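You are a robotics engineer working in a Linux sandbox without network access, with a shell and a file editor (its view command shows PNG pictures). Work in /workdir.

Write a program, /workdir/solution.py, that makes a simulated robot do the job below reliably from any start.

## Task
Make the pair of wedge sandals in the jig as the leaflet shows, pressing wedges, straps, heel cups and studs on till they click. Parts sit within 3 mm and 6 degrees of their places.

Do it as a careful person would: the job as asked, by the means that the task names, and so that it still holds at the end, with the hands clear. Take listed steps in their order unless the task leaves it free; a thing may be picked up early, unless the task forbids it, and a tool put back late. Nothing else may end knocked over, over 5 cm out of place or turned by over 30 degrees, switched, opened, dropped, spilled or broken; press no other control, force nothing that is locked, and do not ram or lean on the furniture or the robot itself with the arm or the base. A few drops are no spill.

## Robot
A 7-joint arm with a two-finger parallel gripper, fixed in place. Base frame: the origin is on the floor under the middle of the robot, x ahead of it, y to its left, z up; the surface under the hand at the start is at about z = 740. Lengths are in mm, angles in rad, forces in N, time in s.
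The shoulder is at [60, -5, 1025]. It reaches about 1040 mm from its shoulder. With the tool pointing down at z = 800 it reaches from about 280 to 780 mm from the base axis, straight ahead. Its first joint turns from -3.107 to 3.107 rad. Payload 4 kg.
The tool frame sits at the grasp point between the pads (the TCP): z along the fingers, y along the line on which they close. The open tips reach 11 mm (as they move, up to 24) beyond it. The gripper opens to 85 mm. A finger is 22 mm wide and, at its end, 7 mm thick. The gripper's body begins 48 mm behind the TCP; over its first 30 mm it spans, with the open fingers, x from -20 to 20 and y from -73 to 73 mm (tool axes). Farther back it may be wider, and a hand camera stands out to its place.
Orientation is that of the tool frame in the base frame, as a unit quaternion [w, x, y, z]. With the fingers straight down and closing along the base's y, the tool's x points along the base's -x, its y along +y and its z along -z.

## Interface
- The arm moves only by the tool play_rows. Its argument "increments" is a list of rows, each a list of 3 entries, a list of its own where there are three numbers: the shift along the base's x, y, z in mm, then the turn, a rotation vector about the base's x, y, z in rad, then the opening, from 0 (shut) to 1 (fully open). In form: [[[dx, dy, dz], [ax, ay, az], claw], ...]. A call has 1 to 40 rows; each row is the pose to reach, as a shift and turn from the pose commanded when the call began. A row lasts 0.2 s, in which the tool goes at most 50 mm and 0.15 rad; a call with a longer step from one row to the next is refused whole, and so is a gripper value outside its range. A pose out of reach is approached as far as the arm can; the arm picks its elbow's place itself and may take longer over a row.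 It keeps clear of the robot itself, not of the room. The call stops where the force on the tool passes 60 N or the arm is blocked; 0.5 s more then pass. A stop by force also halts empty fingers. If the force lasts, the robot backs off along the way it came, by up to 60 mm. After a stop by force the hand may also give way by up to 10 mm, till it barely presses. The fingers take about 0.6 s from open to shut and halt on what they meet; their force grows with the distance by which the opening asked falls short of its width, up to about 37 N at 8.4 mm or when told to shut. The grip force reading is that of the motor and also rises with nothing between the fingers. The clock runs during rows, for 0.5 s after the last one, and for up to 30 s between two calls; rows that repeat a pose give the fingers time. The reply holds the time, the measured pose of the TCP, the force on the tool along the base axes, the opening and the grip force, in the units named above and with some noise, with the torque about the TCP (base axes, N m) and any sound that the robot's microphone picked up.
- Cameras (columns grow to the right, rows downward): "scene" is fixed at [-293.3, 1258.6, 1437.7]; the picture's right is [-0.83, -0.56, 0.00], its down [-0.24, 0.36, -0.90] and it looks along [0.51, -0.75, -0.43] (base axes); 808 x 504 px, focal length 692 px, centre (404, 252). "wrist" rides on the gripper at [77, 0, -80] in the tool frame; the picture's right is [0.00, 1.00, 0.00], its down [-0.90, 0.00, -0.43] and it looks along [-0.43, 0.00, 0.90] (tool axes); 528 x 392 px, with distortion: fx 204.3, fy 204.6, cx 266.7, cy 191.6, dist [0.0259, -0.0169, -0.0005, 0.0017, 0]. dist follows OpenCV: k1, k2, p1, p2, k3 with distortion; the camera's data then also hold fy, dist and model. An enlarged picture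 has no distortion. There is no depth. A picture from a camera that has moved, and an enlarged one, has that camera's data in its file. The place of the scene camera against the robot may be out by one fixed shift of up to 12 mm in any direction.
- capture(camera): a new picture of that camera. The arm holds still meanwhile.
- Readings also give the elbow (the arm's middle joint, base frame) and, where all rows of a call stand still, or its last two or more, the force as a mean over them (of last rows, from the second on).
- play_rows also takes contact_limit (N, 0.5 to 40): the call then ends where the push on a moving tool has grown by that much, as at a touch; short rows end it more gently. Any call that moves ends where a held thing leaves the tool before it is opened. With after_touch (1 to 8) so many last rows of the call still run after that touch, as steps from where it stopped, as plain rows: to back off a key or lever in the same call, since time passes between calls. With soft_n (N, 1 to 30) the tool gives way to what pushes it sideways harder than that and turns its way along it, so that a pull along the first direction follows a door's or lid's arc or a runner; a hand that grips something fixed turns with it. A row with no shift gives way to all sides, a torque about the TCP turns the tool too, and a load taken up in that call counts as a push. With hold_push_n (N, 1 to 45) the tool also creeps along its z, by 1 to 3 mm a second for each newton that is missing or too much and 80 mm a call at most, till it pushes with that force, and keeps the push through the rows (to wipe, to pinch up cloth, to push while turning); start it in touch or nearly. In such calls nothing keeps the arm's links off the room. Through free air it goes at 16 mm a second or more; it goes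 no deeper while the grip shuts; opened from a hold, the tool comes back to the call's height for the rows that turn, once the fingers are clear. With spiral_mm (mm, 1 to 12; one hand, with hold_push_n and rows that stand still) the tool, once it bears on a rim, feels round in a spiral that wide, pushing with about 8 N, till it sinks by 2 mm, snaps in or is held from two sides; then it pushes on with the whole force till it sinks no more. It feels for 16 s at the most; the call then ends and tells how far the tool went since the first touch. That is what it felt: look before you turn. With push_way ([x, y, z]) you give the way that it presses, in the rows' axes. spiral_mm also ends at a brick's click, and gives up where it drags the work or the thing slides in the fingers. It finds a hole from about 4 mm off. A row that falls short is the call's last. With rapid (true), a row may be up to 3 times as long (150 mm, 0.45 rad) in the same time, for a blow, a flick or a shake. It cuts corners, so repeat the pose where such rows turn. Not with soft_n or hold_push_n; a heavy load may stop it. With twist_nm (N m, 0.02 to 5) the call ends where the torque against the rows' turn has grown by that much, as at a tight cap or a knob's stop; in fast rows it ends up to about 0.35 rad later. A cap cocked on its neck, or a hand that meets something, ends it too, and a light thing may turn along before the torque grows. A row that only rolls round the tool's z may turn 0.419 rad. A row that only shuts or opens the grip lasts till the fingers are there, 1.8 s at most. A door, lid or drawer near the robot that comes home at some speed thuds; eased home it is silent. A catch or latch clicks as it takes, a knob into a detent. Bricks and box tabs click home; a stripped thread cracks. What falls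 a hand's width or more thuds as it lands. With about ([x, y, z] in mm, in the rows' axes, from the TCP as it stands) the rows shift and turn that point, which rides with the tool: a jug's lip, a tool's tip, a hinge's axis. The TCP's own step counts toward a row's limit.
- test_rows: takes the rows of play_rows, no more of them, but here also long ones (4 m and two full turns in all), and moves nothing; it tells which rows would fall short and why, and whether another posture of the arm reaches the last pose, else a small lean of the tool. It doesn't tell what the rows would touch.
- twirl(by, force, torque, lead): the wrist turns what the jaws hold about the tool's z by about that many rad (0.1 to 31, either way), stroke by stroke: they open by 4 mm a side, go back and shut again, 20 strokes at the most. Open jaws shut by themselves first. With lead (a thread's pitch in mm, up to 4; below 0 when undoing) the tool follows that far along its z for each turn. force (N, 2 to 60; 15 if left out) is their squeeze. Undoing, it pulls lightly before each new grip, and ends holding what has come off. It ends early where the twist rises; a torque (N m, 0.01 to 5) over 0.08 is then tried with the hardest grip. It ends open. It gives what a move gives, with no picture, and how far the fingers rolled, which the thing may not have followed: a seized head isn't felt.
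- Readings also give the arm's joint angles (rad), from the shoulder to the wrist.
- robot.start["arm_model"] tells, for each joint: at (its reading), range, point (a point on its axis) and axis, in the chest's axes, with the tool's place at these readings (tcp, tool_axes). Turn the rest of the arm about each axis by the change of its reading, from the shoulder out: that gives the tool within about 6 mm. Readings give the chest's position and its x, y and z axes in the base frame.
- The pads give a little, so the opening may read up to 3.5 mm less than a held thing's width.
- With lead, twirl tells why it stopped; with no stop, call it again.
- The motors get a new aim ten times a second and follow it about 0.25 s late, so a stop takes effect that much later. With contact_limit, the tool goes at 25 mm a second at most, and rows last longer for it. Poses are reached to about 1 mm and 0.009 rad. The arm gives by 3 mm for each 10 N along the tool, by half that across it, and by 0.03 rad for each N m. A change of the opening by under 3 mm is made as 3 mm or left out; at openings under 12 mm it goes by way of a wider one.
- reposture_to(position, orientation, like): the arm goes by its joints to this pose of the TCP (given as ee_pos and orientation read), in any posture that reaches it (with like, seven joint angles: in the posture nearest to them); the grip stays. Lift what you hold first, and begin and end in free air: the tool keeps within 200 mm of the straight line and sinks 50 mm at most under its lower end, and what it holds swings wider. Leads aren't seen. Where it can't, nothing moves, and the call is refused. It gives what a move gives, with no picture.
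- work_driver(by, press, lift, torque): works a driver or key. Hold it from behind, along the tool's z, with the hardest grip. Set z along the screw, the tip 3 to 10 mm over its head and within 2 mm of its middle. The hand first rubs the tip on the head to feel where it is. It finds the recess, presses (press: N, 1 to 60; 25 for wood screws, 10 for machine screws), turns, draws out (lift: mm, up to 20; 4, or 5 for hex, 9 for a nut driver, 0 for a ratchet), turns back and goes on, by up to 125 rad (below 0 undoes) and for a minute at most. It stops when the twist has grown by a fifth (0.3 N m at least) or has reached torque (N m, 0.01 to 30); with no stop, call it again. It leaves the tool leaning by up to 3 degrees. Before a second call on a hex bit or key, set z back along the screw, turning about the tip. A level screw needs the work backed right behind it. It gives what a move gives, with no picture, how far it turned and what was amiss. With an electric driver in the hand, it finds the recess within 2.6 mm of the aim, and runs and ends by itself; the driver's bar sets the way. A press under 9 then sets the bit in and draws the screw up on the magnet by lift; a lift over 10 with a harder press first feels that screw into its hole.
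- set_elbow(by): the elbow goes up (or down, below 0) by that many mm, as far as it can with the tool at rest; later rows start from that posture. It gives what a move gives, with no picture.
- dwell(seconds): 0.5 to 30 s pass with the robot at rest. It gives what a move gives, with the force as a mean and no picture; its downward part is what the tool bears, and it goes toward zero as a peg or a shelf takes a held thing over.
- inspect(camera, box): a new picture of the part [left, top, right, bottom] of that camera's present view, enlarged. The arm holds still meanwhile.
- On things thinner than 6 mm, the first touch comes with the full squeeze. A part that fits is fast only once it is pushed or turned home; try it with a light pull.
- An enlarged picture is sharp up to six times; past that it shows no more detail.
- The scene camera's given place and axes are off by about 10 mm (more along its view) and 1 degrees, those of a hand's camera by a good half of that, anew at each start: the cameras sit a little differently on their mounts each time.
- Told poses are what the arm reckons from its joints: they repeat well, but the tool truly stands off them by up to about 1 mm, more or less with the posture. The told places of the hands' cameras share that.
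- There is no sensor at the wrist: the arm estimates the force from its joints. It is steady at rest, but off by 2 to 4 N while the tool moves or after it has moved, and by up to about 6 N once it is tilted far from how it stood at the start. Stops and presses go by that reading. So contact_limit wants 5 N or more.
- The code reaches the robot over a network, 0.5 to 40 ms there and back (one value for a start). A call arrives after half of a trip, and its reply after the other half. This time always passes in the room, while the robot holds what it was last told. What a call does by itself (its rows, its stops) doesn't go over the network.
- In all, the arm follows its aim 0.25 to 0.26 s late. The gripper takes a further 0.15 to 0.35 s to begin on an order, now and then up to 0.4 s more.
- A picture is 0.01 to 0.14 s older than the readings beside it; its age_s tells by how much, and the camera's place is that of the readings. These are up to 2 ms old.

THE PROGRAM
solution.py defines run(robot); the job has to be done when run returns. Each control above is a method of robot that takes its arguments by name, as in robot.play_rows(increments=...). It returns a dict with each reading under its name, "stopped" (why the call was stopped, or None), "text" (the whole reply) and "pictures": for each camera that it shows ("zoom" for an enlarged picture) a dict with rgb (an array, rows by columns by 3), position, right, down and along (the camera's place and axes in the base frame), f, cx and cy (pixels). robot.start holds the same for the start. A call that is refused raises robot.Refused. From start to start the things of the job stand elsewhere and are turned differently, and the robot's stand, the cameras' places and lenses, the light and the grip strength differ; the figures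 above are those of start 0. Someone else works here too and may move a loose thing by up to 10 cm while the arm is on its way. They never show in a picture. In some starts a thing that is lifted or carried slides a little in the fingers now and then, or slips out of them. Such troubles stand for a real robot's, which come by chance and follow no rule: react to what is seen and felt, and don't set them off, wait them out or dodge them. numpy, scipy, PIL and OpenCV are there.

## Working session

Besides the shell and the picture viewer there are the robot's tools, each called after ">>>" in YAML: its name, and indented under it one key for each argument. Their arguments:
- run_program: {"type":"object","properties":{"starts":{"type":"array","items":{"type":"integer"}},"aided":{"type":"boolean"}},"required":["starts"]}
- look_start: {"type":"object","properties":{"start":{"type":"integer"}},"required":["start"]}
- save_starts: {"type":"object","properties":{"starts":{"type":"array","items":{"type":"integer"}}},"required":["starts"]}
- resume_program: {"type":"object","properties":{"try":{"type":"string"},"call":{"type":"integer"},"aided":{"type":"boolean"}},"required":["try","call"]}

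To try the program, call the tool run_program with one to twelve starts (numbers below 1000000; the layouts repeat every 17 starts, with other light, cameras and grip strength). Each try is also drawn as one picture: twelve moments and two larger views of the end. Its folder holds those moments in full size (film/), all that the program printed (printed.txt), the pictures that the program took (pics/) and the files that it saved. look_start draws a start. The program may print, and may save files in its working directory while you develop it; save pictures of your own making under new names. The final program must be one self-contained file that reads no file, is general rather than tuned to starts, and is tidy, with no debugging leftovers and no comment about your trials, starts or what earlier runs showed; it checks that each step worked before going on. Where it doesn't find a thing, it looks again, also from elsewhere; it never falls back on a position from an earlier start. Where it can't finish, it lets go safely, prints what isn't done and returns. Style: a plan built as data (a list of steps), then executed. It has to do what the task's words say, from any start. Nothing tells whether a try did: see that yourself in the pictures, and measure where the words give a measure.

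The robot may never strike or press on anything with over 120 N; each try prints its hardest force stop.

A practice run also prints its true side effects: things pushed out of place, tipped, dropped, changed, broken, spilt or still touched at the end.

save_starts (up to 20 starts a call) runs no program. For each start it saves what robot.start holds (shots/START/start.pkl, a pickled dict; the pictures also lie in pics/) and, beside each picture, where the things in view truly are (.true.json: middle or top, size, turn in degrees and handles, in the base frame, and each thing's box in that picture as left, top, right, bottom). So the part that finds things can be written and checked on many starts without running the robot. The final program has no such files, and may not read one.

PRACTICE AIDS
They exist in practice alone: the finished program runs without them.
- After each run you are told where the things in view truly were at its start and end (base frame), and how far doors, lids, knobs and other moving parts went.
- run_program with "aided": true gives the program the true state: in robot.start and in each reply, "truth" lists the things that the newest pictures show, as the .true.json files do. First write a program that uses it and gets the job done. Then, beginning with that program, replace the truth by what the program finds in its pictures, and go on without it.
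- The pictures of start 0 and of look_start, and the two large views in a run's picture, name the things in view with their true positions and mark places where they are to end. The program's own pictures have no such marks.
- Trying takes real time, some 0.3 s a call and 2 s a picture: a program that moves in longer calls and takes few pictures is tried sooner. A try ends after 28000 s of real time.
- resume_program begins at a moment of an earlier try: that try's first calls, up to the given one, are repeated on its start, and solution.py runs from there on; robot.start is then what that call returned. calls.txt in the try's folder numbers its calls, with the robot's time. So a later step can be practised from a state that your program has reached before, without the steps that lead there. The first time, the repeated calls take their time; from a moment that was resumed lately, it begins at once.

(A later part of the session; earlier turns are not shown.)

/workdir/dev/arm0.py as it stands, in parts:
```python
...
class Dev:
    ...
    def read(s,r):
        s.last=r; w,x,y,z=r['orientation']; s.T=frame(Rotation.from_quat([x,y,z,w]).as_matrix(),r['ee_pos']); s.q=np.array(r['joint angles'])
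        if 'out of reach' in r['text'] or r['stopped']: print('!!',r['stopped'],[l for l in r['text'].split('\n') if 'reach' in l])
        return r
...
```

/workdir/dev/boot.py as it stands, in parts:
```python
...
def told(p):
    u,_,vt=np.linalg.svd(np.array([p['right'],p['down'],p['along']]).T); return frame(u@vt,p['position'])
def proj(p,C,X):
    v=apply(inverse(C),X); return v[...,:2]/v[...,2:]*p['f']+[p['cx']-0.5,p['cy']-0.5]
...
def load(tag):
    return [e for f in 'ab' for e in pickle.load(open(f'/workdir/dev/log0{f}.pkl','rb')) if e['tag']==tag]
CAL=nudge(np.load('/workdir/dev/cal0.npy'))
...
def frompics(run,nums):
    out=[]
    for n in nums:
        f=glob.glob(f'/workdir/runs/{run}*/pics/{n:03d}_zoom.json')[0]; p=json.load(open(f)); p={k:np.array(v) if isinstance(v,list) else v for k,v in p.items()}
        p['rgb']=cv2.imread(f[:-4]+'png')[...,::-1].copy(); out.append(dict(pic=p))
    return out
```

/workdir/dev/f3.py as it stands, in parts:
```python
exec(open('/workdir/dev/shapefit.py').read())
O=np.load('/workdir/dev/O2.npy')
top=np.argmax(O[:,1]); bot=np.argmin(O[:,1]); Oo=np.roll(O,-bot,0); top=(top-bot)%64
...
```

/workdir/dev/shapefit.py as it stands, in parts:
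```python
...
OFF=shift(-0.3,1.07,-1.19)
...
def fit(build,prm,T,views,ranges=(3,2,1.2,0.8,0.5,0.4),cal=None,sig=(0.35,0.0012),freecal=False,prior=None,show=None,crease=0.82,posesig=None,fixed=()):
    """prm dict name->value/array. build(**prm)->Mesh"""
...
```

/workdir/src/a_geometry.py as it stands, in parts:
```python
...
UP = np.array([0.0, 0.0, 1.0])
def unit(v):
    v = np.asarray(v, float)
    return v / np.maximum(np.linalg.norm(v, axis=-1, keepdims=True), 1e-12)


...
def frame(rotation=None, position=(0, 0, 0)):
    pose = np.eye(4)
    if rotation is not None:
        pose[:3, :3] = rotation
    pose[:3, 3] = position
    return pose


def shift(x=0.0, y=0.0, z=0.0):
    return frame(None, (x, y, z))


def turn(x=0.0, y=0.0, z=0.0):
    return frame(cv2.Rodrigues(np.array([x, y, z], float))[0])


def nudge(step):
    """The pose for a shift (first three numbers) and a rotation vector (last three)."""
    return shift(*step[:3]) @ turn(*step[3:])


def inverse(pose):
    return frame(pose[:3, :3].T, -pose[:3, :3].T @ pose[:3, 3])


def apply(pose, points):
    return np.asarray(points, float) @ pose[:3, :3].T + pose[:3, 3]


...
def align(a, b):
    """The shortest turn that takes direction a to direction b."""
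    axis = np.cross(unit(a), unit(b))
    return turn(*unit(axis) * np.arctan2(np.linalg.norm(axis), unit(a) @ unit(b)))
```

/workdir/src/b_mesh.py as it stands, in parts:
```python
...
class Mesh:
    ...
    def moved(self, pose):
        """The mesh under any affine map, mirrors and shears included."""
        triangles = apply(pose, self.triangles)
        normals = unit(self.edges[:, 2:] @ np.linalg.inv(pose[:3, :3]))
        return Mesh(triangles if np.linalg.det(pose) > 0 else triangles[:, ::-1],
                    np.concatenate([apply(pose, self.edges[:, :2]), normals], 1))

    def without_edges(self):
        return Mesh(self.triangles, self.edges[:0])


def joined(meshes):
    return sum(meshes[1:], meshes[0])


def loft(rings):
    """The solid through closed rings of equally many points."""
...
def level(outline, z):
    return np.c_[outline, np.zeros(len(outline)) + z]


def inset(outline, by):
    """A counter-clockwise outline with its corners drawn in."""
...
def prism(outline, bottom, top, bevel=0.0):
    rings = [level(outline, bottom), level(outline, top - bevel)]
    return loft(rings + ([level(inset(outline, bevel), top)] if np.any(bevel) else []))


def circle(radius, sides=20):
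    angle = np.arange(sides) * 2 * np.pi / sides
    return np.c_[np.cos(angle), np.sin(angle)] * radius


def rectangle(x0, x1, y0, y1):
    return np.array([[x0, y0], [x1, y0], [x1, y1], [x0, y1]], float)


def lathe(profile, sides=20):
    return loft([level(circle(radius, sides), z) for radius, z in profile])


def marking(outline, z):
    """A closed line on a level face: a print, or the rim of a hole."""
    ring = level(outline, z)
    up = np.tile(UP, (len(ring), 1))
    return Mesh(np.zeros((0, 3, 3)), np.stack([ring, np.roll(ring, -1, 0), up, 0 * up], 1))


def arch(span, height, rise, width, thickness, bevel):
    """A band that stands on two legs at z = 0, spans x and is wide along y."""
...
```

View /workdir/tmp/a.png

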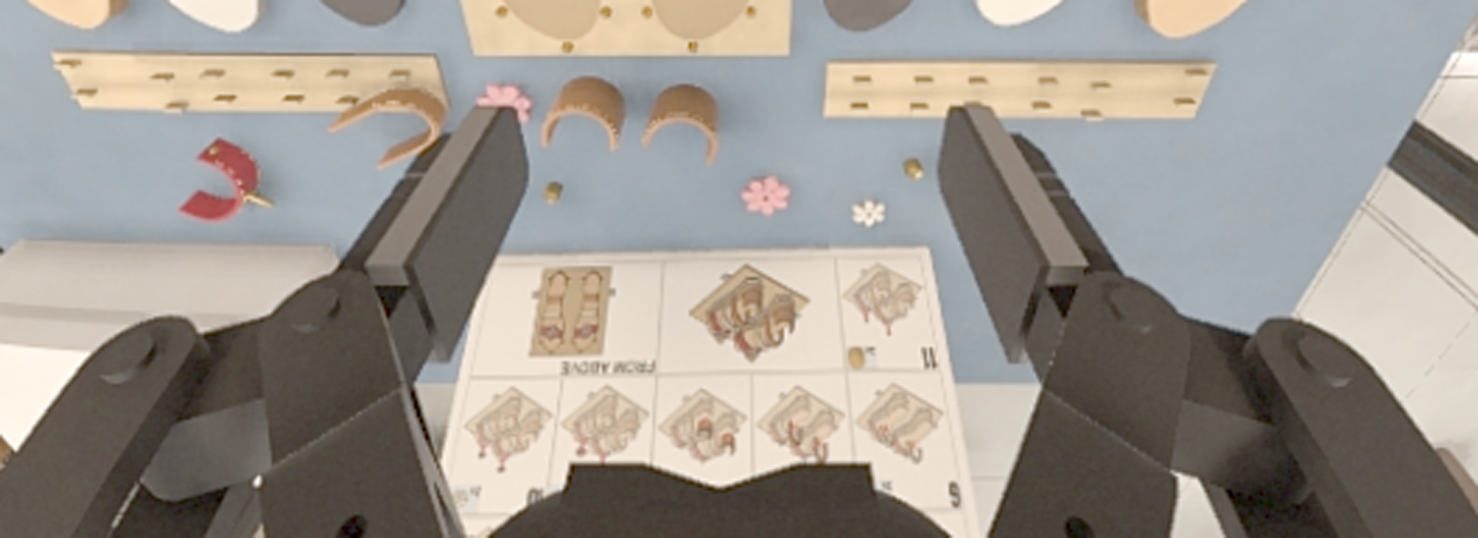

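```bash
cd /workdir
python3 - <<'E'
import numpy as np,textwrap
O=np.load('dev/O2.npy'); O=np.roll(O,-np.argmin(O[:,1]),0)
s=textwrap.fill(', '.join(f'{v:.1f}' for v in O.ravel()),96,initial_indent='    ',subsequent_indent='    ')
open('src/c_parts.py','w').write('''
# --------------------------------------------------------------------------------- parts
# Frame of the left sandal: x to its right, y to the toe, z up. The right one is its mirror.

MIRROR = np.diag([-1.0, 1, 1, 1])
SIDES = {"left": np.eye(4), "right": MIRROR}
SOLE = np.array([
'''+s+''']).reshape(-1, 2)
SOLE_PINS = (-2.65, -61.9), (-1.84, 35.9)
SOLE_IN_JIG = shift(x=-57.75)
JIG_PINS = ((-59.9, -120.5), (-92.1, -94.85), (-27.6, -94.85), (-91.8, 89.8), (-15.25, 89.8),
            (-47.9, 120.4))
JIG_THICKNESS = 10.2
NOTCHES = (((-44.33, -23.42, 17.66), (3.6, 22.46, 20.88), (57.43, 80.37, 34.16)),
           ((-44.33, -23.42, -26.85), (3.6, 22.46, -30.21), (45.51, 68.36, -32.84)))
NOTCH_FLOOR, HEEL_LEDGE = 7.52, 25.62
HEEL_CENTRE, HEEL_RADIUS, HEEL_END = (-2.15, -86.84), 23.54, -75.86
TOE_SKEW = 0.171
RACK_TABS = ((-135.5, 8.1), (-135.5, -20), (-64.6, 20.1), (-64.6, -7.8), (-22.6, 12), (-22.6, -12),
             (32.3, 12), (32.3, -12), (75.7, 13), (75.7, -13), (124.1, 13), (124.1, -13))


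def jig_mesh():
    pins = [lathe([(4, 0), (4, 3.83), (1.9, 7.16)], 12).moved(shift(*at)) for at in JIG_PINS]
    clamp = prism(rectangle(-143, -121.2, -59, -39), -JIG_THICKNESS, 0).without_edges()
    half = joined([marking(SOLE, 0).moved(SOLE_IN_JIG), clamp] + pins)
    letter = np.array([[-75, 34.1], [-43.6, 34.1], [-43.6, 41], [-66.1, 41], [-66.1, 76.1], [-75, 76.1]])
    board = prism(rectangle(-121.14, 121.14, -129.24, 128.9), -JIG_THICKNESS, 0)
    return board + half + half.moved(MIRROR) + marking(letter, 0)


def outsole_mesh():
    pin = lathe([(3.5, 8), (3.5, 22), (1.45, 25)], 16)
    return joined([prism(SOLE, 0.6, 8, 0.8)] + [pin.moved(shift(*at)) for at in SOLE_PINS])


def midsole_mesh():
    return joined([prism(SOLE, 0.6, 9, 0.8)] + [marking(circle(3.78) + at, 9) for at in SOLE_PINS])


def wedge_mesh():
    """A base plate, a ledge for the heel cup and the notched, sloping body."""
    toe = np.argmax(SOLE[:, 1])
    flanks = SOLE[:toe + 1], np.vstack([SOLE[:1], SOLE[:toe - 1:-1]])
    rims, ledges = [], []
    for flank, notches in zip(flanks, NOTCHES):
        def edge(y):
            return np.interp(y, flank[:, 1], flank[:, 0]), y, 1
        rim, last = [edge(HEEL_END)], HEEL_END
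        for start, end, wall in notches:
            rim += [(x, y, 1) for x, y in flank if last + 2 < y < start - 2]
            rim += [edge(start), (wall, start, 0), (wall, end, 0), edge(end)]
            last = end
        rims.append(rim + [(x, y, 1) for x, y in flank if y > last + 2])
        ledges.append([(x, y) for x, y in flank if y < HEEL_END - 2] + [edge(HEEL_END + 1)[:2]])
    arc = -circle(HEEL_RADIUS, 28)[:15] + HEEL_CENTRE
    core = level(np.vstack([[arc[0, 0], HEEL_END], arc, [arc[-1, 0], HEEL_END]]), 0)
    plan = np.vstack([core, rims[0], rims[1][-2::-1]])
    outline, bevel = plan[:, :2], 1.22 * plan[:, 2]
    fall = np.clip((outline[:, 1] + 70.04) / 114.48, 0, 1)
    top = 35.64 - 18.08 * fall ** 2 * (3 - 2 * fall)
    face = inset(outline, bevel)
    corner = (bevel > 0) & (np.roll(bevel, 1) * np.roll(bevel, -1) == 0)
    face[corner] = outline[corner] - np.sign(outline[corner]) * [1.22, 0]
    body = loft([level(outline, 0.76), level(outline, top - bevel - 0.01), level(face, top)])
    ledge = inset(np.array(ledges[1][:0:-1] + ledges[0]), 0.08)
    return body + prism(inset(SOLE, 0.08), 0.8, NOTCH_FLOOR) + prism(ledge, 3, HEEL_LEDGE)


def toe_strap_mesh():
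    skew = np.eye(4)
    skew[1, 0] = TOE_SKEW
    post = lathe([(2.33, 44), (2.33, 62.25), (0.95, 64.2)], 16)
    collar = lathe([(7.94, 43.1), (7.94, 44.75)])
    return arch(75.4, 43.6, 31.7, 22.05, 3.75, 0.5).moved(skew) + collar + post


def heel_cup_mesh():
    return arch(55.6, 37.7, 27.75, 41.9, 3.84, 0.5).moved(shift(0, 9.95, 20.95) @ turn(x=np.pi / 2))


def flower_mesh(petals, at, length, width, waist, top, hub, hub_top):
    oval = circle(1, 14) * [width, length]
    petal = loft([level(oval * size + [0, at], z) for size, z in ((0.78, 0), (1, waist), (0.8, top))])
    ring = joined([petal.moved(turn(z=2 * np.pi * k / petals)) for k in range(petals)])
    return ring + prism(circle(hub, 24), 0, hub_top) + marking(circle(2.93), hub_top)


def stud_mesh():
    return lathe([(7.45, 0), (7.45, 8.82), (5.83, 11.79), (3, 12.8)], 24)


def rack_mesh():
    tabs = [prism(rectangle(-6.9, 6.9, -1.7, 1.7) + at, 4.1, 13) for at in RACK_TABS]
    return joined([prism(rectangle(-151.65, 151.65, -26.8, 26.8), 0, 4.1)] + tabs)
''')
E
cat > dev/t2.py <<'E'
exec(open('/workdir/dev/shapefit.py').read()); exec(open('/workdir/src/c_parts.py').read())
import time
t=time.time(); M=dict(jig=jig_mesh(),out=outsole_mesh(),mid=midsole_mesh(),wedge=wedge_mesh(),toe=toe_strap_mesh(),heel=heel_cup_mesh(),fl=flower_mesh(7,14.69,8.31,6.93,3.25,5.8,9.63,6.79),sm=flower_mesh(6,9.94,5.63,4.71,2.56,5.12,6.53,6.12),stud=stud_mesh(),rack=rack_mesh(),nar=arch(59.7,58.7,31.87,18.07,3.86,.5),ins=arch(53.15,79.7,31.87,19.96,3.8,.5)); print(time.time()-t,{k:(len(m.triangles),len(m.edges)) for k,m in M.items()})
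def lying(x,y,z,yaw,h,t=90): return shift(x,y,z)@turn(z=np.radians(yaw))@turn(x=np.radians(t))@shift(z=-h/2)
Z=lambda d:turn(z=np.radians(d))
S=[('jig','jig',shift(457.8,49.7,750.57)@Z(-90)),('out','out',shift(442,235,740.3)@Z(-87)),('mid','mid',shift(435,347,740.3)@Z(-90)),('wedge','wedge',shift(403.6,539,740.3)@Z(-2.83)),('toe','toeL',lying(735,395,751,86,64)@turn(z=-.167)),('nar','narrow',lying(631,5,749.3,-54,59)),('fl','flower',shift(712.76,-2.93,740.3)@Z(1.56-90)),('sm','small',shift(708,84.2,740.3)@Z(27.4-90)),('stud','stud',shift(691,305,740.3)),('rack','rackL',shift(626.7,359.6,740.3)@Z(-88.6)),('heel',[18,43,16,41],shift(612,141,740.3)@Z(-38)@shift(y=8.9)),('ins',[16,41,43,12],lying(643,205,754,47,80,95))]
for k,tag,T in S:
    V=load(tag) if isinstance(tag,str) else frompics('004',tag)
    _,T,_=fit(lambda:M[k],{},T,V[:5],ranges=(3,2,1.2,.8,.5)); px=[]
    for e in V[:5]:
        p=e['pic']; uv=proj(p,OFF@told(p)@CAL,apply(T,M[k].triangles)); m=np.zeros(p['rgb'].shape[:2],np.uint8)
        for t in uv: cv2.fillConvexPoly(m,np.round(t).astype(np.int32),1)
        l=np.log(cv2.GaussianBlur(p['rgb'],(0,0),.8)+6.); b=l[...,2]-l[...,0]; tab=np.median(l[b>.22],0); l=(l-tab)[cv2.erode(m,np.ones((3,3)))>0]
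        px.append(np.c_[l[:,0]-l[:,2],l[:,1]-(l[:,0]+l[:,2])/2,l.mean(1)])
    px=np.vstack(px); print('   ',k,*np.percentile(px,[10,50,90],axis=0).T.round(2))
E
python3 dev/t2.py
```

```text
0.11516308784484863 {'jig': (852, 866), 'out': (564, 480), 'mid': (380, 360), 'wedge': (774, 627), 'toe': (532, 500), 'heel': (364, 360), 'fl': (652, 582), 'sm': (572, 512), 'stud': (188, 168), 'rack': (156, 156), 'nar': (364, 360), 'ins': (364, 360)}
n 4240 med|r| 0.063 inl 0.9 pos [457.831  49.733 750.644] rot [ -0.088   0.    -90.014] dv rms [0.07  0.047 0.115 0.045 0.185 0.13 ]
    jig [0.78 0.84 0.91] [0.04 0.05 0.07] [0.12 0.29 0.47]
n 1754 med|r| 0.082 inl 0.94 pos [441.884 235.228 740.131] rot [ -0.081   0.033 -87.053] dv rms [0.056 0.048 0.089 0.331 0.126 0.245]
    out [0.42 0.46 0.49] [-0.04 -0.02 -0.01] [-0.71 -0.58 -0.48]
n 1653 med|r| 0.082 inl 0.92 pos [434.369 347.016 740.043] rot [ -0.181  -0.028 -89.531] dv rms [0.082 0.068 0.142 0.122 0.285 0.137]
    mid [0.43 0.46 0.49] [-0.01  0.    0.01] [0.58 0.68 0.72]
n 2210 med|r| 0.043 inl 0.94 pos [403.635 538.935 740.267] rot [ 0.066  0.032 -2.825] dv rms [0.101 0.077 0.047 0.259 0.246 0.206]
    wedge [0.86 0.9  1.09] [0.02 0.04 0.06] [-0.52  0.29  0.43]
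n 2618 med|r| 0.057 inl 0.91 pos [702.598 397.127 751.353] rot [64.9   71.466 59.055] dv rms [0.125 0.045 0.14  0.093 0.113 0.237]
    toe [1.1  1.49 1.66] [-0.75 -0.66 -0.36] [-1.26 -0.94 -0.32]
n 2729 med|r| 0.034 inl 0.99 pos [654.41  21.88 748.78] rot [ 82.747 -41.755 -41.721] dv rms [0.146 0.133 0.122 0.283 0.232 0.256]
    nar [0.47 0.58 0.71] [0.01 0.03 0.04] [-0.41 -0.09  0.65]
n 2726 med|r| 0.067 inl 0.95 pos [712.709  -2.935 740.163] rot [ -0.108   0.042 -88.44 ] dv rms [0.065 0.112 0.032 0.187 0.134 0.022]
    fl [0.68 0.73 0.83] [-0.29 -0.25 -0.23] [-0.23  0.26  0.38]
n 2222 med|r| 0.041 inl 0.98 pos [708.085  84.326 740.551] rot [ -0.112   0.053 -62.589] dv rms [0.097 0.08  0.019 0.152 0.174 0.075]
    sm [0.41 0.46 0.54] [-0.    0.01  0.01] [-0.21  0.5   0.63]
n 227 med|r| 0.03 inl 1.0 pos [690.49  305.395 739.663] rot [-0.081 -0.008 -1.397] dv rms [0.03  0.058 0.014 0.107 0.052 0.011]
    stud [0.93 1.38 1.69] [0.15 0.24 0.28] [-0.87 -0.6  -0.16]
n 1615 med|r| 0.08 inl 0.78 pos [626.764 359.682 740.379] rot [  0.035  -0.121 -88.626] dv rms [0.073 0.079 0.045 0.287 0.211 0.154]
    rack [0.78 0.83 0.87] [0.05 0.06 0.07] [0.06 0.29 0.39]
n 1116 med|r| 0.048 inl 0.96 pos [616.314 147.3   739.896] rot [ -0.01   -0.058 -37.791] dv rms [0.017 0.054 0.055 0.21  0.198 0.119]
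    heel [0.98 1.4  1.6 ] [0.   0.06 0.1 ] [-0.78 -0.39  0.16]
n 1753 med|r| 0.051 inl 0.91 pos [614.321 231.957 756.634] rot [89.701 37.97  36.159] dv rms [0.106 0.042 0.077 0.306 0.52  0.082]
    ins [1.19 1.38 1.53] [0.   0.04 0.08] [-0.88 -0.66  0.05]
```

```bash
cd /workdir; python3 - <<'E'
import pickle
for s in range(17):
    st=pickle.load(open(f'shots/{s}/start.pkl','rb')); print(s,st['chest position'],st['arm_model'][1]['point'] if isinstance(st['arm_model'],list) else st['arm_model']['joints'][1]['point'],st['joint angles'],st['orientation'])
print(st.keys())
E
cat >> src/c_parts.py <<'E'


def slab(x0, x1, y0, y1, height):
    """A box in small facets, so that a camera close by still sees most of them whole."""
    corners = rectangle(x0, x1, y0, y1)
    outline = np.vstack([np.linspace(a, b, 5)[:-1] for a, b in zip(corners, np.roll(corners, -1, 0))])
    return loft([level(outline, z) for z in np.linspace(0, height, 5)])


def leaflet_mesh():
    return slab(-210, 210, 0, 4, 298).moved(shift(z=3) @ turn(x=-0.54))


def cloud(mesh):
    """Points on the surface, about a millimetre apart."""
    random = np.random.default_rng(0)
    a, b, c = mesh.triangles.transpose(1, 0, 2)
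    area = np.linalg.norm(np.cross(b - a, c - a), axis=1)
    chosen = random.choice(len(a), min(int(area.sum() / 2), 100000), p=area / area.sum())
    faces = (random.dirichlet([1, 1, 1], len(chosen))[..., None] * mesh.triangles[chosen]).sum(1)
    start, along = mesh.edges[:, 0], mesh.edges[:, 1] - mesh.edges[:, 0]
    count = np.ceil(np.linalg.norm(along, axis=1) / 1.5).astype(int)
    share = np.concatenate([np.arange(n) / n for n in count if n])[:, None]
    return np.vstack([faces, np.repeat(start, count, 0) + np.repeat(along, count, 0) * share])


class Kind:
    """A sort of thing.

    turns: in how many turns about its z it looks the same. downs: which of its directions
    may point down when it rests. pinches: the ways to hold it. seat: its pose in the left
    sandal's frame. press: whether it has to click.
    """

    def __init__(self, name, mesh, colour, count=2, turns=1, downs=(-UP,), pinches=()):
        self.name, self.mesh, self.colour, self.count = name, mesh, colour, count
        self.downs, self.pinches = unit(downs), pinches
        self.symmetries = [turn(z=2 * np.pi * k / turns) for k in range(turns)]
        self.points = cloud(mesh)
        self.corners = np.unique(mesh.triangles.reshape(-1, 3).round(3), axis=0)
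        self.centre = (self.corners.min(0) + self.corners.max(0)) / 2
        if turns > 1:
            self.centre[:2] = 0
        self.radius = np.linalg.norm(self.corners - self.centre, axis=1).max()

    def standing(self, rotation, spot):
        """The pose with this rotation, its centre over the spot and its lowest point as high."""
        x, y, _ = apply(rotation, self.centre)
        return shift(*spot - np.array([x, y, apply(rotation, self.corners)[:, 2].min()])) @ rotation

    def resting(self, pose, floor):
        """The pose of rest on the floor that is nearest to this one."""
        downs = np.vstack([apply(pose @ s, self.downs) - pose[:3, 3] for s in self.symmetries])
        rotation = align(downs[np.argmin(downs[:, 2])], -UP) @ frame(pose[:3, :3])
        return self.standing(rotation, [*apply(pose, self.centre)[:2], floor])
E
cat > src/d_vision.py <<'E'

# -------------------------------------------------------------------------------- vision

CONTRASTS = np.array([[1 / 3, 0.9, 0], [1 / 3, -0.9, -0.9], [1 / 3, 0, 0.9]], np.float32) / 120
TINTS = np.array([[1, -0.5, 1 / 3], [0, 1, 1 / 3], [-1, -0.5, 1 / 3]], np.float32)
COLOURS = {  # ranges of warmth, greenness and brightness, as logs against the blue table
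    "table": ((-0.12, 0.14), (-0.06, 0.05), (-0.9, 0.45)),
    "black": ((0.3, 0.55), (-0.07, 0.04), (-1.3, -0.35)),
    "pale": ((0.36, 0.68), (-0.05, 0.07), (-0.45, 1.2)),
    "wood": ((0.76, 1.12), (-0.02, 0.1), (-0.8, 0.7)),
    "brown": ((1.0, 1.8), (-0.05, 0.12), (-1.3, 0.35)),
    "red": ((0.9, 2.2), (-1.1, -0.33), (-1.6, 0.1)),
    "pink": ((0.6, 1.0), (-0.42, -0.17), (-0.5, 0.7)),
    "brass": ((0.85, 2.0), (0.14, 0.4), (-1.2, 0.8)),
}
COLOUR_BLUR = np.array([0.1, 0.04, 0.2], np.float32)
FREE = np.array([8, 8, 8, 0.3, 0.3, 0.3])
FLAT = np.array([8, 8, 0.3, 0.003, 0.003, 0.3])


def paint(shape, triangles):
    """The mask of those triangles, given in pixels, that face the viewer."""
    mask = np.zeros(shape, np.uint8)
    a, b = triangles[:, 1] - triangles[:, 0], triangles[:, 2] - triangles[:, 0]
    facing = triangles[a[:, 0] * b[:, 1] < a[:, 1] * b[:, 0]]
    for triangle in np.round(facing * 8).astype(np.int32):
        cv2.fillConvexPoly(mask, triangle, 1, cv2.LINE_8, 3)
    return mask


def grown(mask, by):
    size = 2 * int(round(by)) + 1
    return cv2.dilate(mask, cv2.getStructuringElement(cv2.MORPH_ELLIPSE, (size, size)))


def hidden(points, triangles):
    """Which points lie behind any of the triangles, all in the camera's frame."""
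    rays = (points[:, :2] / points[:, 2:]).astype(np.float32)
    triangles = triangles[triangles[..., 2].min(1) > 10]
    flat = (triangles[..., :2] / triangles[..., 2:]).astype(np.float32)
    low, high = flat.min(1), flat.max(1)
    keep = (low < rays.max(0)).all(1) & (high > rays.min(0)).all(1)
    keep[keep] = np.linalg.det(triangles[keep]) < -1e-3
    triangles, low, high = triangles[keep], low[keep], high[keep]
    u, v = rays[:, :1], rays[:, 1:]
    i, k = np.nonzero((u > low[:, 0]) & (u < high[:, 0]) & (v > low[:, 1]) & (v < high[:, 1]))
    shares = np.einsum("ni,nij->nj", points[i], np.linalg.inv(triangles)[k])
    behind = np.zeros(len(points), bool)
    behind[i[(shares >= 0).all(1) & (shares.sum(1) > 1.0003)]] = True
    return behind


class Thing:
    """Something at a pose. support: the share of its edges that a picture bore out."""

    def __init__(self, kind, pose, support=1.0, seen=1.0, information=None):
        self.kind, self.pose = kind, pose
        self.support, self.seen, self.information = support, seen, information

    @property
    def centre(self):
        return apply(self.pose, self.kind.centre)

    @property
    def triangles(self):
        return apply(self.pose, self.kind.mesh.triangles)


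class View:
    """A picture without distortion, its camera's pose and the fingers in front of it."""

    def __init__(self, picture, pose, fingers, blue):
        self.pose, self.fingers, self.f = pose, fingers, picture["f"]
        self.middle = np.array([picture["cx"], picture["cy"]]) - 0.5
        rgb = cv2.GaussianBlur(picture["rgb"].astype(np.float32), (0, 0), 0.7)
        self.shape, self.contrast = rgb.shape[:2], rgb @ CONTRASTS
        tint = np.log(rgb + 6) @ TINTS
        self.open = grown(self.silhouette(fingers), self.f / 60) == 0
        table = (abs(tint - blue) < [0.12, 0.06, 0.8]).all(2) & self.open
        self.blue = np.median(tint[table], 0) if table.mean() > 0.04 else blue
        self.tint, self.likenesses = tint - self.blue, {}

    def pixels(self, points):
        local = apply(inverse(self.pose), points)
        return local[..., :2] / np.maximum(local[..., 2:], 1) * self.f + self.middle

    def inside(self, pixels, margin=3):
        return ((pixels > margin) & (pixels < np.array(self.shape[::-1]) - 1 - margin)).all(-1)

    def on_level(self, pixels, z):
        rays = level((pixels - self.middle) / self.f, 1) @ self.pose[:3, :3].T
        return self.pose[:3, 3] + rays * (z - self.pose[2, 3]) / np.minimum(rays[:, 2:], -0.1)

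    def grain(self, point):
        """The size of a pixel at this point."""
        return max(apply(inverse(self.pose), point)[2], 30) / self.f

    def silhouette(self, triangles):
        ahead = apply(inverse(self.pose), triangles)[..., 2].min(1) > 10
        return paint(self.shape, self.pixels(triangles[ahead]))

    def likeness(self, colour):
        if colour not in self.likenesses:
            low, high = np.array(COLOURS[colour], np.float32).T
            excess = (self.tint - np.clip(self.tint, low, high)) / COLOUR_BLUR
            self.likenesses[colour] = np.exp(-(excess ** 2).sum(2)).astype(np.float32)
        return self.likenesses[colour]

    def edges(self, kind, pose, screens):
        """Points along the edges that should show, with their directions, in the thing's frame.

        Also tells for each which way is outward, if it is on the outline, and what share
        of the edges is neither out of the picture nor behind the screens.
        """
        eye = apply(inverse(pose), self.pose[:3, 3])
        start, end, one, other = kind.mesh.edges.transpose(1, 0, 2)
        front, front_too = [(normal * (eye - start)).sum(1) > 0 for normal in (one, other)]
        crease = ((one * other).sum(1) < 0.35) | (abs((one - other) @ pose[2, :3]) > 0.5)
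        shown = np.flatnonzero((front != front_too) | (front & crease))
        length = np.linalg.norm(np.cross((end - start)[shown], unit(eye - start[shown])), axis=1)
        run = np.cumsum(length)
        spacing = max(3 * self.grain(apply(pose, kind.centre)), run[-1] / 700)
        at = np.arange(spacing / 2, run[-1], spacing)
        k = np.searchsorted(run, at)
        i = shown[k]
        points = end[i] + (start - end)[i] * ((run[k] - at) / length[k])[:, None]
        outward = (one + other)[i] * ((front != front_too) & other.any(1))[i, None]
        local = inverse(self.pose) @ pose
        own = ~hidden(apply(local, points), apply(local, kind.mesh.triangles))
        covered = hidden(apply(local, points), apply(inverse(self.pose), np.vstack([self.fingers, *screens])))
        keep = own & ~covered & self.inside(self.pixels(apply(pose, points)))
        return points[keep], unit(end - start)[i][keep], outward[keep], keep.sum() / max(own.sum(), 1)

    def nearest_edges(self, pixels, across, reach):
        """How far along `across` each pixel is from an edge in the picture, and how sure that is."""
        steps = np.arange(-np.ceil(reach) - 1.5, np.ceil(reach) + 1.6, 0.5)
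        sideways = np.array([-1.3, 0, 1.3])[:, None, None, None] * (across[:, ::-1] * [1, -1])[:, None]
        grid = (pixels[:, None] + across[:, None] * steps[:, None] + sideways).astype(np.float32)
        left, centre, right = [cv2.remap(self.contrast, lane, None, cv2.INTER_LINEAR,
                                         borderMode=cv2.BORDER_REPLICATE) for lane in grid]
        profile = (left + centre + right) / 3
        slope = np.linalg.norm(profile[:, 2:] - profile[:, :-2], axis=2)
        peaks = (slope[:, 1:-1] >= slope[:, 2:]) & (slope[:, 1:-1] > slope[:, :-2])
        best = np.argmax(peaks * np.sqrt(slope[:, 1:-1]) * np.exp(-(steps[2:-2] / reach) ** 2), 1)
        row = np.arange(len(best))
        before, peak, after = (slope[row, best + k] for k in range(3))
        offset = steps[best + 2] + 0.25 * (before - after) / np.minimum(before - 2 * peak + after, -1e-6)
        askew = np.linalg.norm((left - right)[row, best + 2], axis=1) / 2.6
        return offset, peaks[row, best] * np.clip((peak - 1.2 * askew - 0.008) / 0.025, 0, 1)

    def fit(self, kind, guess, spread, reach, screens=()):
        """The thing as the edges show it, at most about `reach` mm from the guess.

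        spread: how far it may be shifted along and turned about the base's axes.
        """
        pose, moved, camera = guess, np.zeros(7), self.pose
        grain = self.grain(apply(guess, kind.centre))
        prior = np.diag(1 / np.r_[spread, 0.25 * grain] ** 2)
        finest = max(0.4, 1.5 * grain)
        for step, span in enumerate([*np.geomspace(max(reach, finest), finest, 6), finest]):
            if step % 3 == 0:
                points, directions, outward, seen = self.edges(kind, pose, screens)
                if len(points) < 8:
                    return Thing(kind, guess, 0, seen)
            world = apply(pose, points)
            pixels = self.pixels(world)
            along = unit(self.pixels(apply(pose, points + 0.1 * directions)) - pixels)
            across = along[:, ::-1] * [1, -1]
            offset, sure = self.nearest_edges(pixels, across, max(span / grain, 2))
            found = (pixels + across * offset[:, None] - self.middle) / self.f
            planes = unit(np.c_[across, -(across * found).sum(1)]) @ camera[:3, :3].T
            centre = apply(pose, kind.centre)
            swelling = np.sign((planes * (outward @ pose[:3, :3].T)).sum(1))
            error = ((world - camera[:3, 3]) * planes).sum(1) + swelling * moved[6]
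            jacobian = np.c_[planes, np.cross(world - centre, planes), swelling]
            scale = 0.45 * span
            weight = sure / (1 + (error / scale) ** 2) ** 2 / (2 * scale) ** 2
            information = jacobian.T @ (jacobian * weight[:, None]) + prior
            change = -np.linalg.solve(information, jacobian.T @ (weight * error) + prior @ moved)
            moved += change
            pose = shift(*centre) @ nudge(change[:6]) @ shift(*-centre) @ pose
        support = np.mean(sure * np.exp(-(error / (0.6 * finest)) ** 2))
        return Thing(kind, pose, support, seen, np.linalg.inv(np.linalg.inv(information)[:6, :6]))

    def filling(self, thing, screens=()):
        """What share of the thing's visible surface has its colour."""
        local = inverse(self.pose)
        points = apply(thing.pose, thing.kind.points[::max(len(thing.kind.points) // 400, 1)])
        covered = hidden(apply(local, points), apply(local, np.vstack([self.fingers, *screens])))
        pixels = self.pixels(points)
        u, v = np.round(pixels[self.inside(pixels, 0) & ~covered]).astype(int).T
        return self.likeness(thing.kind.colour)[v, u].mean() if len(u) else 0.0

    def locate(self, kind, guess, floor, reach, screens=()):
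        """The better of two fits: at rest on the floor, or propped up in any way."""
        flat = self.fit(kind, kind.resting(guess, floor), FLAT, reach, screens)
        if not kind.pinches:
            return flat
        free = self.fit(kind, guess, FREE, reach, screens)
        free = self.fit(kind, free.pose, FREE, reach / 2, screens)
        sunk = apply(free.pose, kind.corners)[:, 2].min() < floor - 3
        return flat if sunk or free.support < flat.support + 0.04 else free

    def guesses(self, kind, evidence, spot, reach):
        """Poses of rest near the spot, best first, by how well the silhouette covers the evidence."""
        cell, eye = max(0.8, kind.radius / 32), self.pose[:3, 3]

        def shadow(points):
            return (eye + (points - eye) * (eye[2] - spot[2]) / np.maximum(eye[2] - points[..., 2:], 40))[..., :2]

        found = []
        for down in kind.downs:
            rest = kind.standing(align(down, -UP), np.zeros(3))
            whole = 2 * np.pi / (len(kind.symmetries) if abs(down[2]) > 0.99 else 1)
            yaws = np.linspace(0, whole, int(np.ceil(whole / 0.17)) * (1 + (kind.radius > 80)), False)
            poses = [shift(*spot) @ turn(z=yaw) @ rest for yaw in yaws]
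            centre = apply(poses[0], kind.centre)
            shapes = (shadow(np.array([apply(pose, kind.mesh.triangles) for pose in poses])) - shadow(centre)) / cell
            half, slack = int(min(abs(shapes).max(), 90)) + 4, int(reach / cell) + 1
            steps = np.arange(-half - slack, half + slack + 1) * cell
            grid = np.dstack([*np.meshgrid(steps, -steps) + shadow(centre)[:, None, None], 0 * steps + 0 * steps[:, None] + spot[2]])
            patch = cv2.remap(evidence, self.pixels(grid).astype(np.float32), None, cv2.INTER_LINEAR)
            for pose, shape in zip(poses, shapes):
                body = paint((2 * half + 1,) * 2, shape * [1, -1] + half)
                kernel = 1.6 * body.astype(np.float32) - 0.6 * grown(body, 3)
                _, score, _, (u, v) = cv2.minMaxLoc(cv2.matchTemplate(patch, kernel, cv2.TM_CCORR))
                by = np.array([u - slack, slack - v]) * cell * (eye[2] - centre[2]) / (eye[2] - spot[2])
                found.append((score / abs(kernel).sum(), shift(*by) @ pose))
        return sorted(found, key=lambda item: -item[0])
E
```

```text
Traceback (most recent call last):
  File "<stdin>", line 3, in <module>
KeyError: 'joints'
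```

```bash
cd /workdir; python3 - <<'E'
import pickle
for s in range(17):
    st=pickle.load(open(f'shots/{s}/start.pkl','rb')); print(s,st['chest position'],st['joint angles'],st['orientation'])
print(st.keys()); print(st['arm_model'])
E
cat runs/006_start0/calls.txt | head -20; grep -h -i -E "sound|click|heard" runs/*/printed.txt | head
```

```text
0 [-0.1, -0.1, 1024.8] [-0.054, 0.339, 0.627, 1.503, -0.201, 1.365, -2.445] [0.0, 0.0, 1.0, 0.0]
1 [0.1, -0.0, 1024.8] [2.066, -0.787, 1.384, 1.59, 0.777, 1.688, 2.498] [0.0, 0.001, 1.0, 0.0]
2 [-0.1, -0.0, 1024.8] [-0.351, 0.33, -0.841, 1.799, 0.269, 1.131, 2.562] [0.001, 0.001, 1.0, 0.0]
3 [-0.2, -0.1, 1024.8] [0.044, 0.433, 0.742, 1.396, -0.291, 1.422, -2.447] [0.0, 0.0, 1.0, 0.0]
4 [-0.0, -0.0, 1024.9] [0.042, 0.278, -0.574, 1.485, 0.15, 1.422, 2.52] [0.0, 0.0, 1.0, 0.0]
5 [-0.1, -0.1, 1024.9] [1.18, 0.367, -0.065, 1.632, 0.026, 1.143, 1.892] [0.001, -0.001, 1.0, 0.0]
6 [-0.0, 0.1, 1025.0] [0.543, 0.433, -0.164, 1.325, 0.068, 1.391, 2.436] [-0.001, 0.0, 1.0, 0.0]
7 [0.1, 0.1, 1024.9] [-0.002, 0.307, -0.639, 1.569, 0.187, 1.328, 2.482] [0.0, 0.0, 1.0, 0.0]
8 [0.0, 0.2, 1024.8] [1.049, 0.312, -0.031, 1.571, 0.01, 1.257, 2.058] [0.001, 0.001, 1.0, 0.0]
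9 [0.0, -0.1, 1024.9] [0.183, 0.515, -0.487, 1.389, 0.241, 1.297, 2.459] [0.0, 0.0, 1.0, 0.0]
10 [-0.1, 0.1, 1024.9] [0.243, 0.503, -0.45, 1.36, 0.216, 1.33, 2.445] [0.0, 0.0, 1.0, 0.0]
11 [0.0, 0.0, 1024.8] [0.295, 0.494, -0.377, 1.372, 0.178, 1.304, 2.457] [0.001, 0.003, 1.0, 0.003]
12 [-0.1, 0.0, 1024.9] [-0.349, 0.628, -0.967, 1.381, 0.513, 1.395, 2.524] [-0.001, 0.002, 1.0, 0.0]
13 [0.1, 0.0, 1025.1] [0.56, 0.499, -0.185, 1.405, 0.094, 1.244, 2.391] [0.001, -0.001, 1.0, 0.0]
14 [-0.0, -0.0, 1024.8] [0.878, 0.487, 0.113, 1.388, -0.056, 1.269, 2.379] [0.0, 0.0, 1.0, 0.0]
15 [0.2, -0.1, 1024.9] [0.988, 0.274, -0.026, 1.401, 0.007, 1.466, 2.128] [0.001, 0.001, 1.0, 0.001]
16 [-0.2, -0.1, 1024.8] [1.278, 0.304, 0.028, 1.4, -0.007, 1.438, 1.89] [0.0, 0.0, 1.0, -0.001]
dict_keys(['stopped', 'text', 'time', 'ee_pos', 'orientation', 'force', 'moment', 'grip_width', 'grip_force', 'joint angles', 'elbow', 'chest position', 'chest axes', 'pictures', 'arm_model'])
{'at': [1.27793, 0.30421, 0.0281, 1.39993, -0.00768, 1.43867, 1.89089], 'range': [[-3.05433, 3.05433], [-2.19911, 2.19911], [-3.05433, 3.05433], [0.03491, 2.53073], [-3.05433, 3.05433], [-2.04204, 2.04204], [-3.05433, 3.05433]], 'point': [[60.0, 0.0, -128.4], [65.1, -1.6, 0.0], [89.4, 56.9, 200.7], [101.6, 119.3, 401.4], [160.6, 317.3, 373.7], [193.6, 417.0, 359.6], [193.5, 416.9, 192.2]], 'axis': [[0.0, 0.0, 1.0], [-0.9574, 0.2886, 0.0], [-0.0864, -0.2868, -0.9541], [-0.9493, 0.3142, -0.0084], [-0.3125, -0.9406, 0.1327], [-0.949, 0.3152, -0.0008], [-0.0004, 0.0013, 1.0]], 'slides': [False, False, False, False, False, False, False], 'tcp': [193.5, 416.7, 50.1], 'tool_axes': [[-1.0, 0.0005, -0.0004], [0.0005, 1.0, -0.0013], [0.0004, -0.0013, -1.0]]}
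1 7.1 s reposture_to
2 12.0 s play_rows
3 13.1 s play_rows
4 14.3 s play_rows
5 15.2 s play_rows
6 16.1 s play_rows
7 17.1 s play_rows
8 18.0 s play_rows
9 19.0 s play_rows
10 19.9 s play_rows
11 20.9 s play_rows
12 22.7 s play_rows
13 26.4 s play_rows
14 27.4 s dwell
15 28.4 s play_rows
16 29.9 s play_rows
17 33.9 s play_rows
18 34.9 s dwell
19 35.9 s play_rows
20 37.0 s play_rows
```

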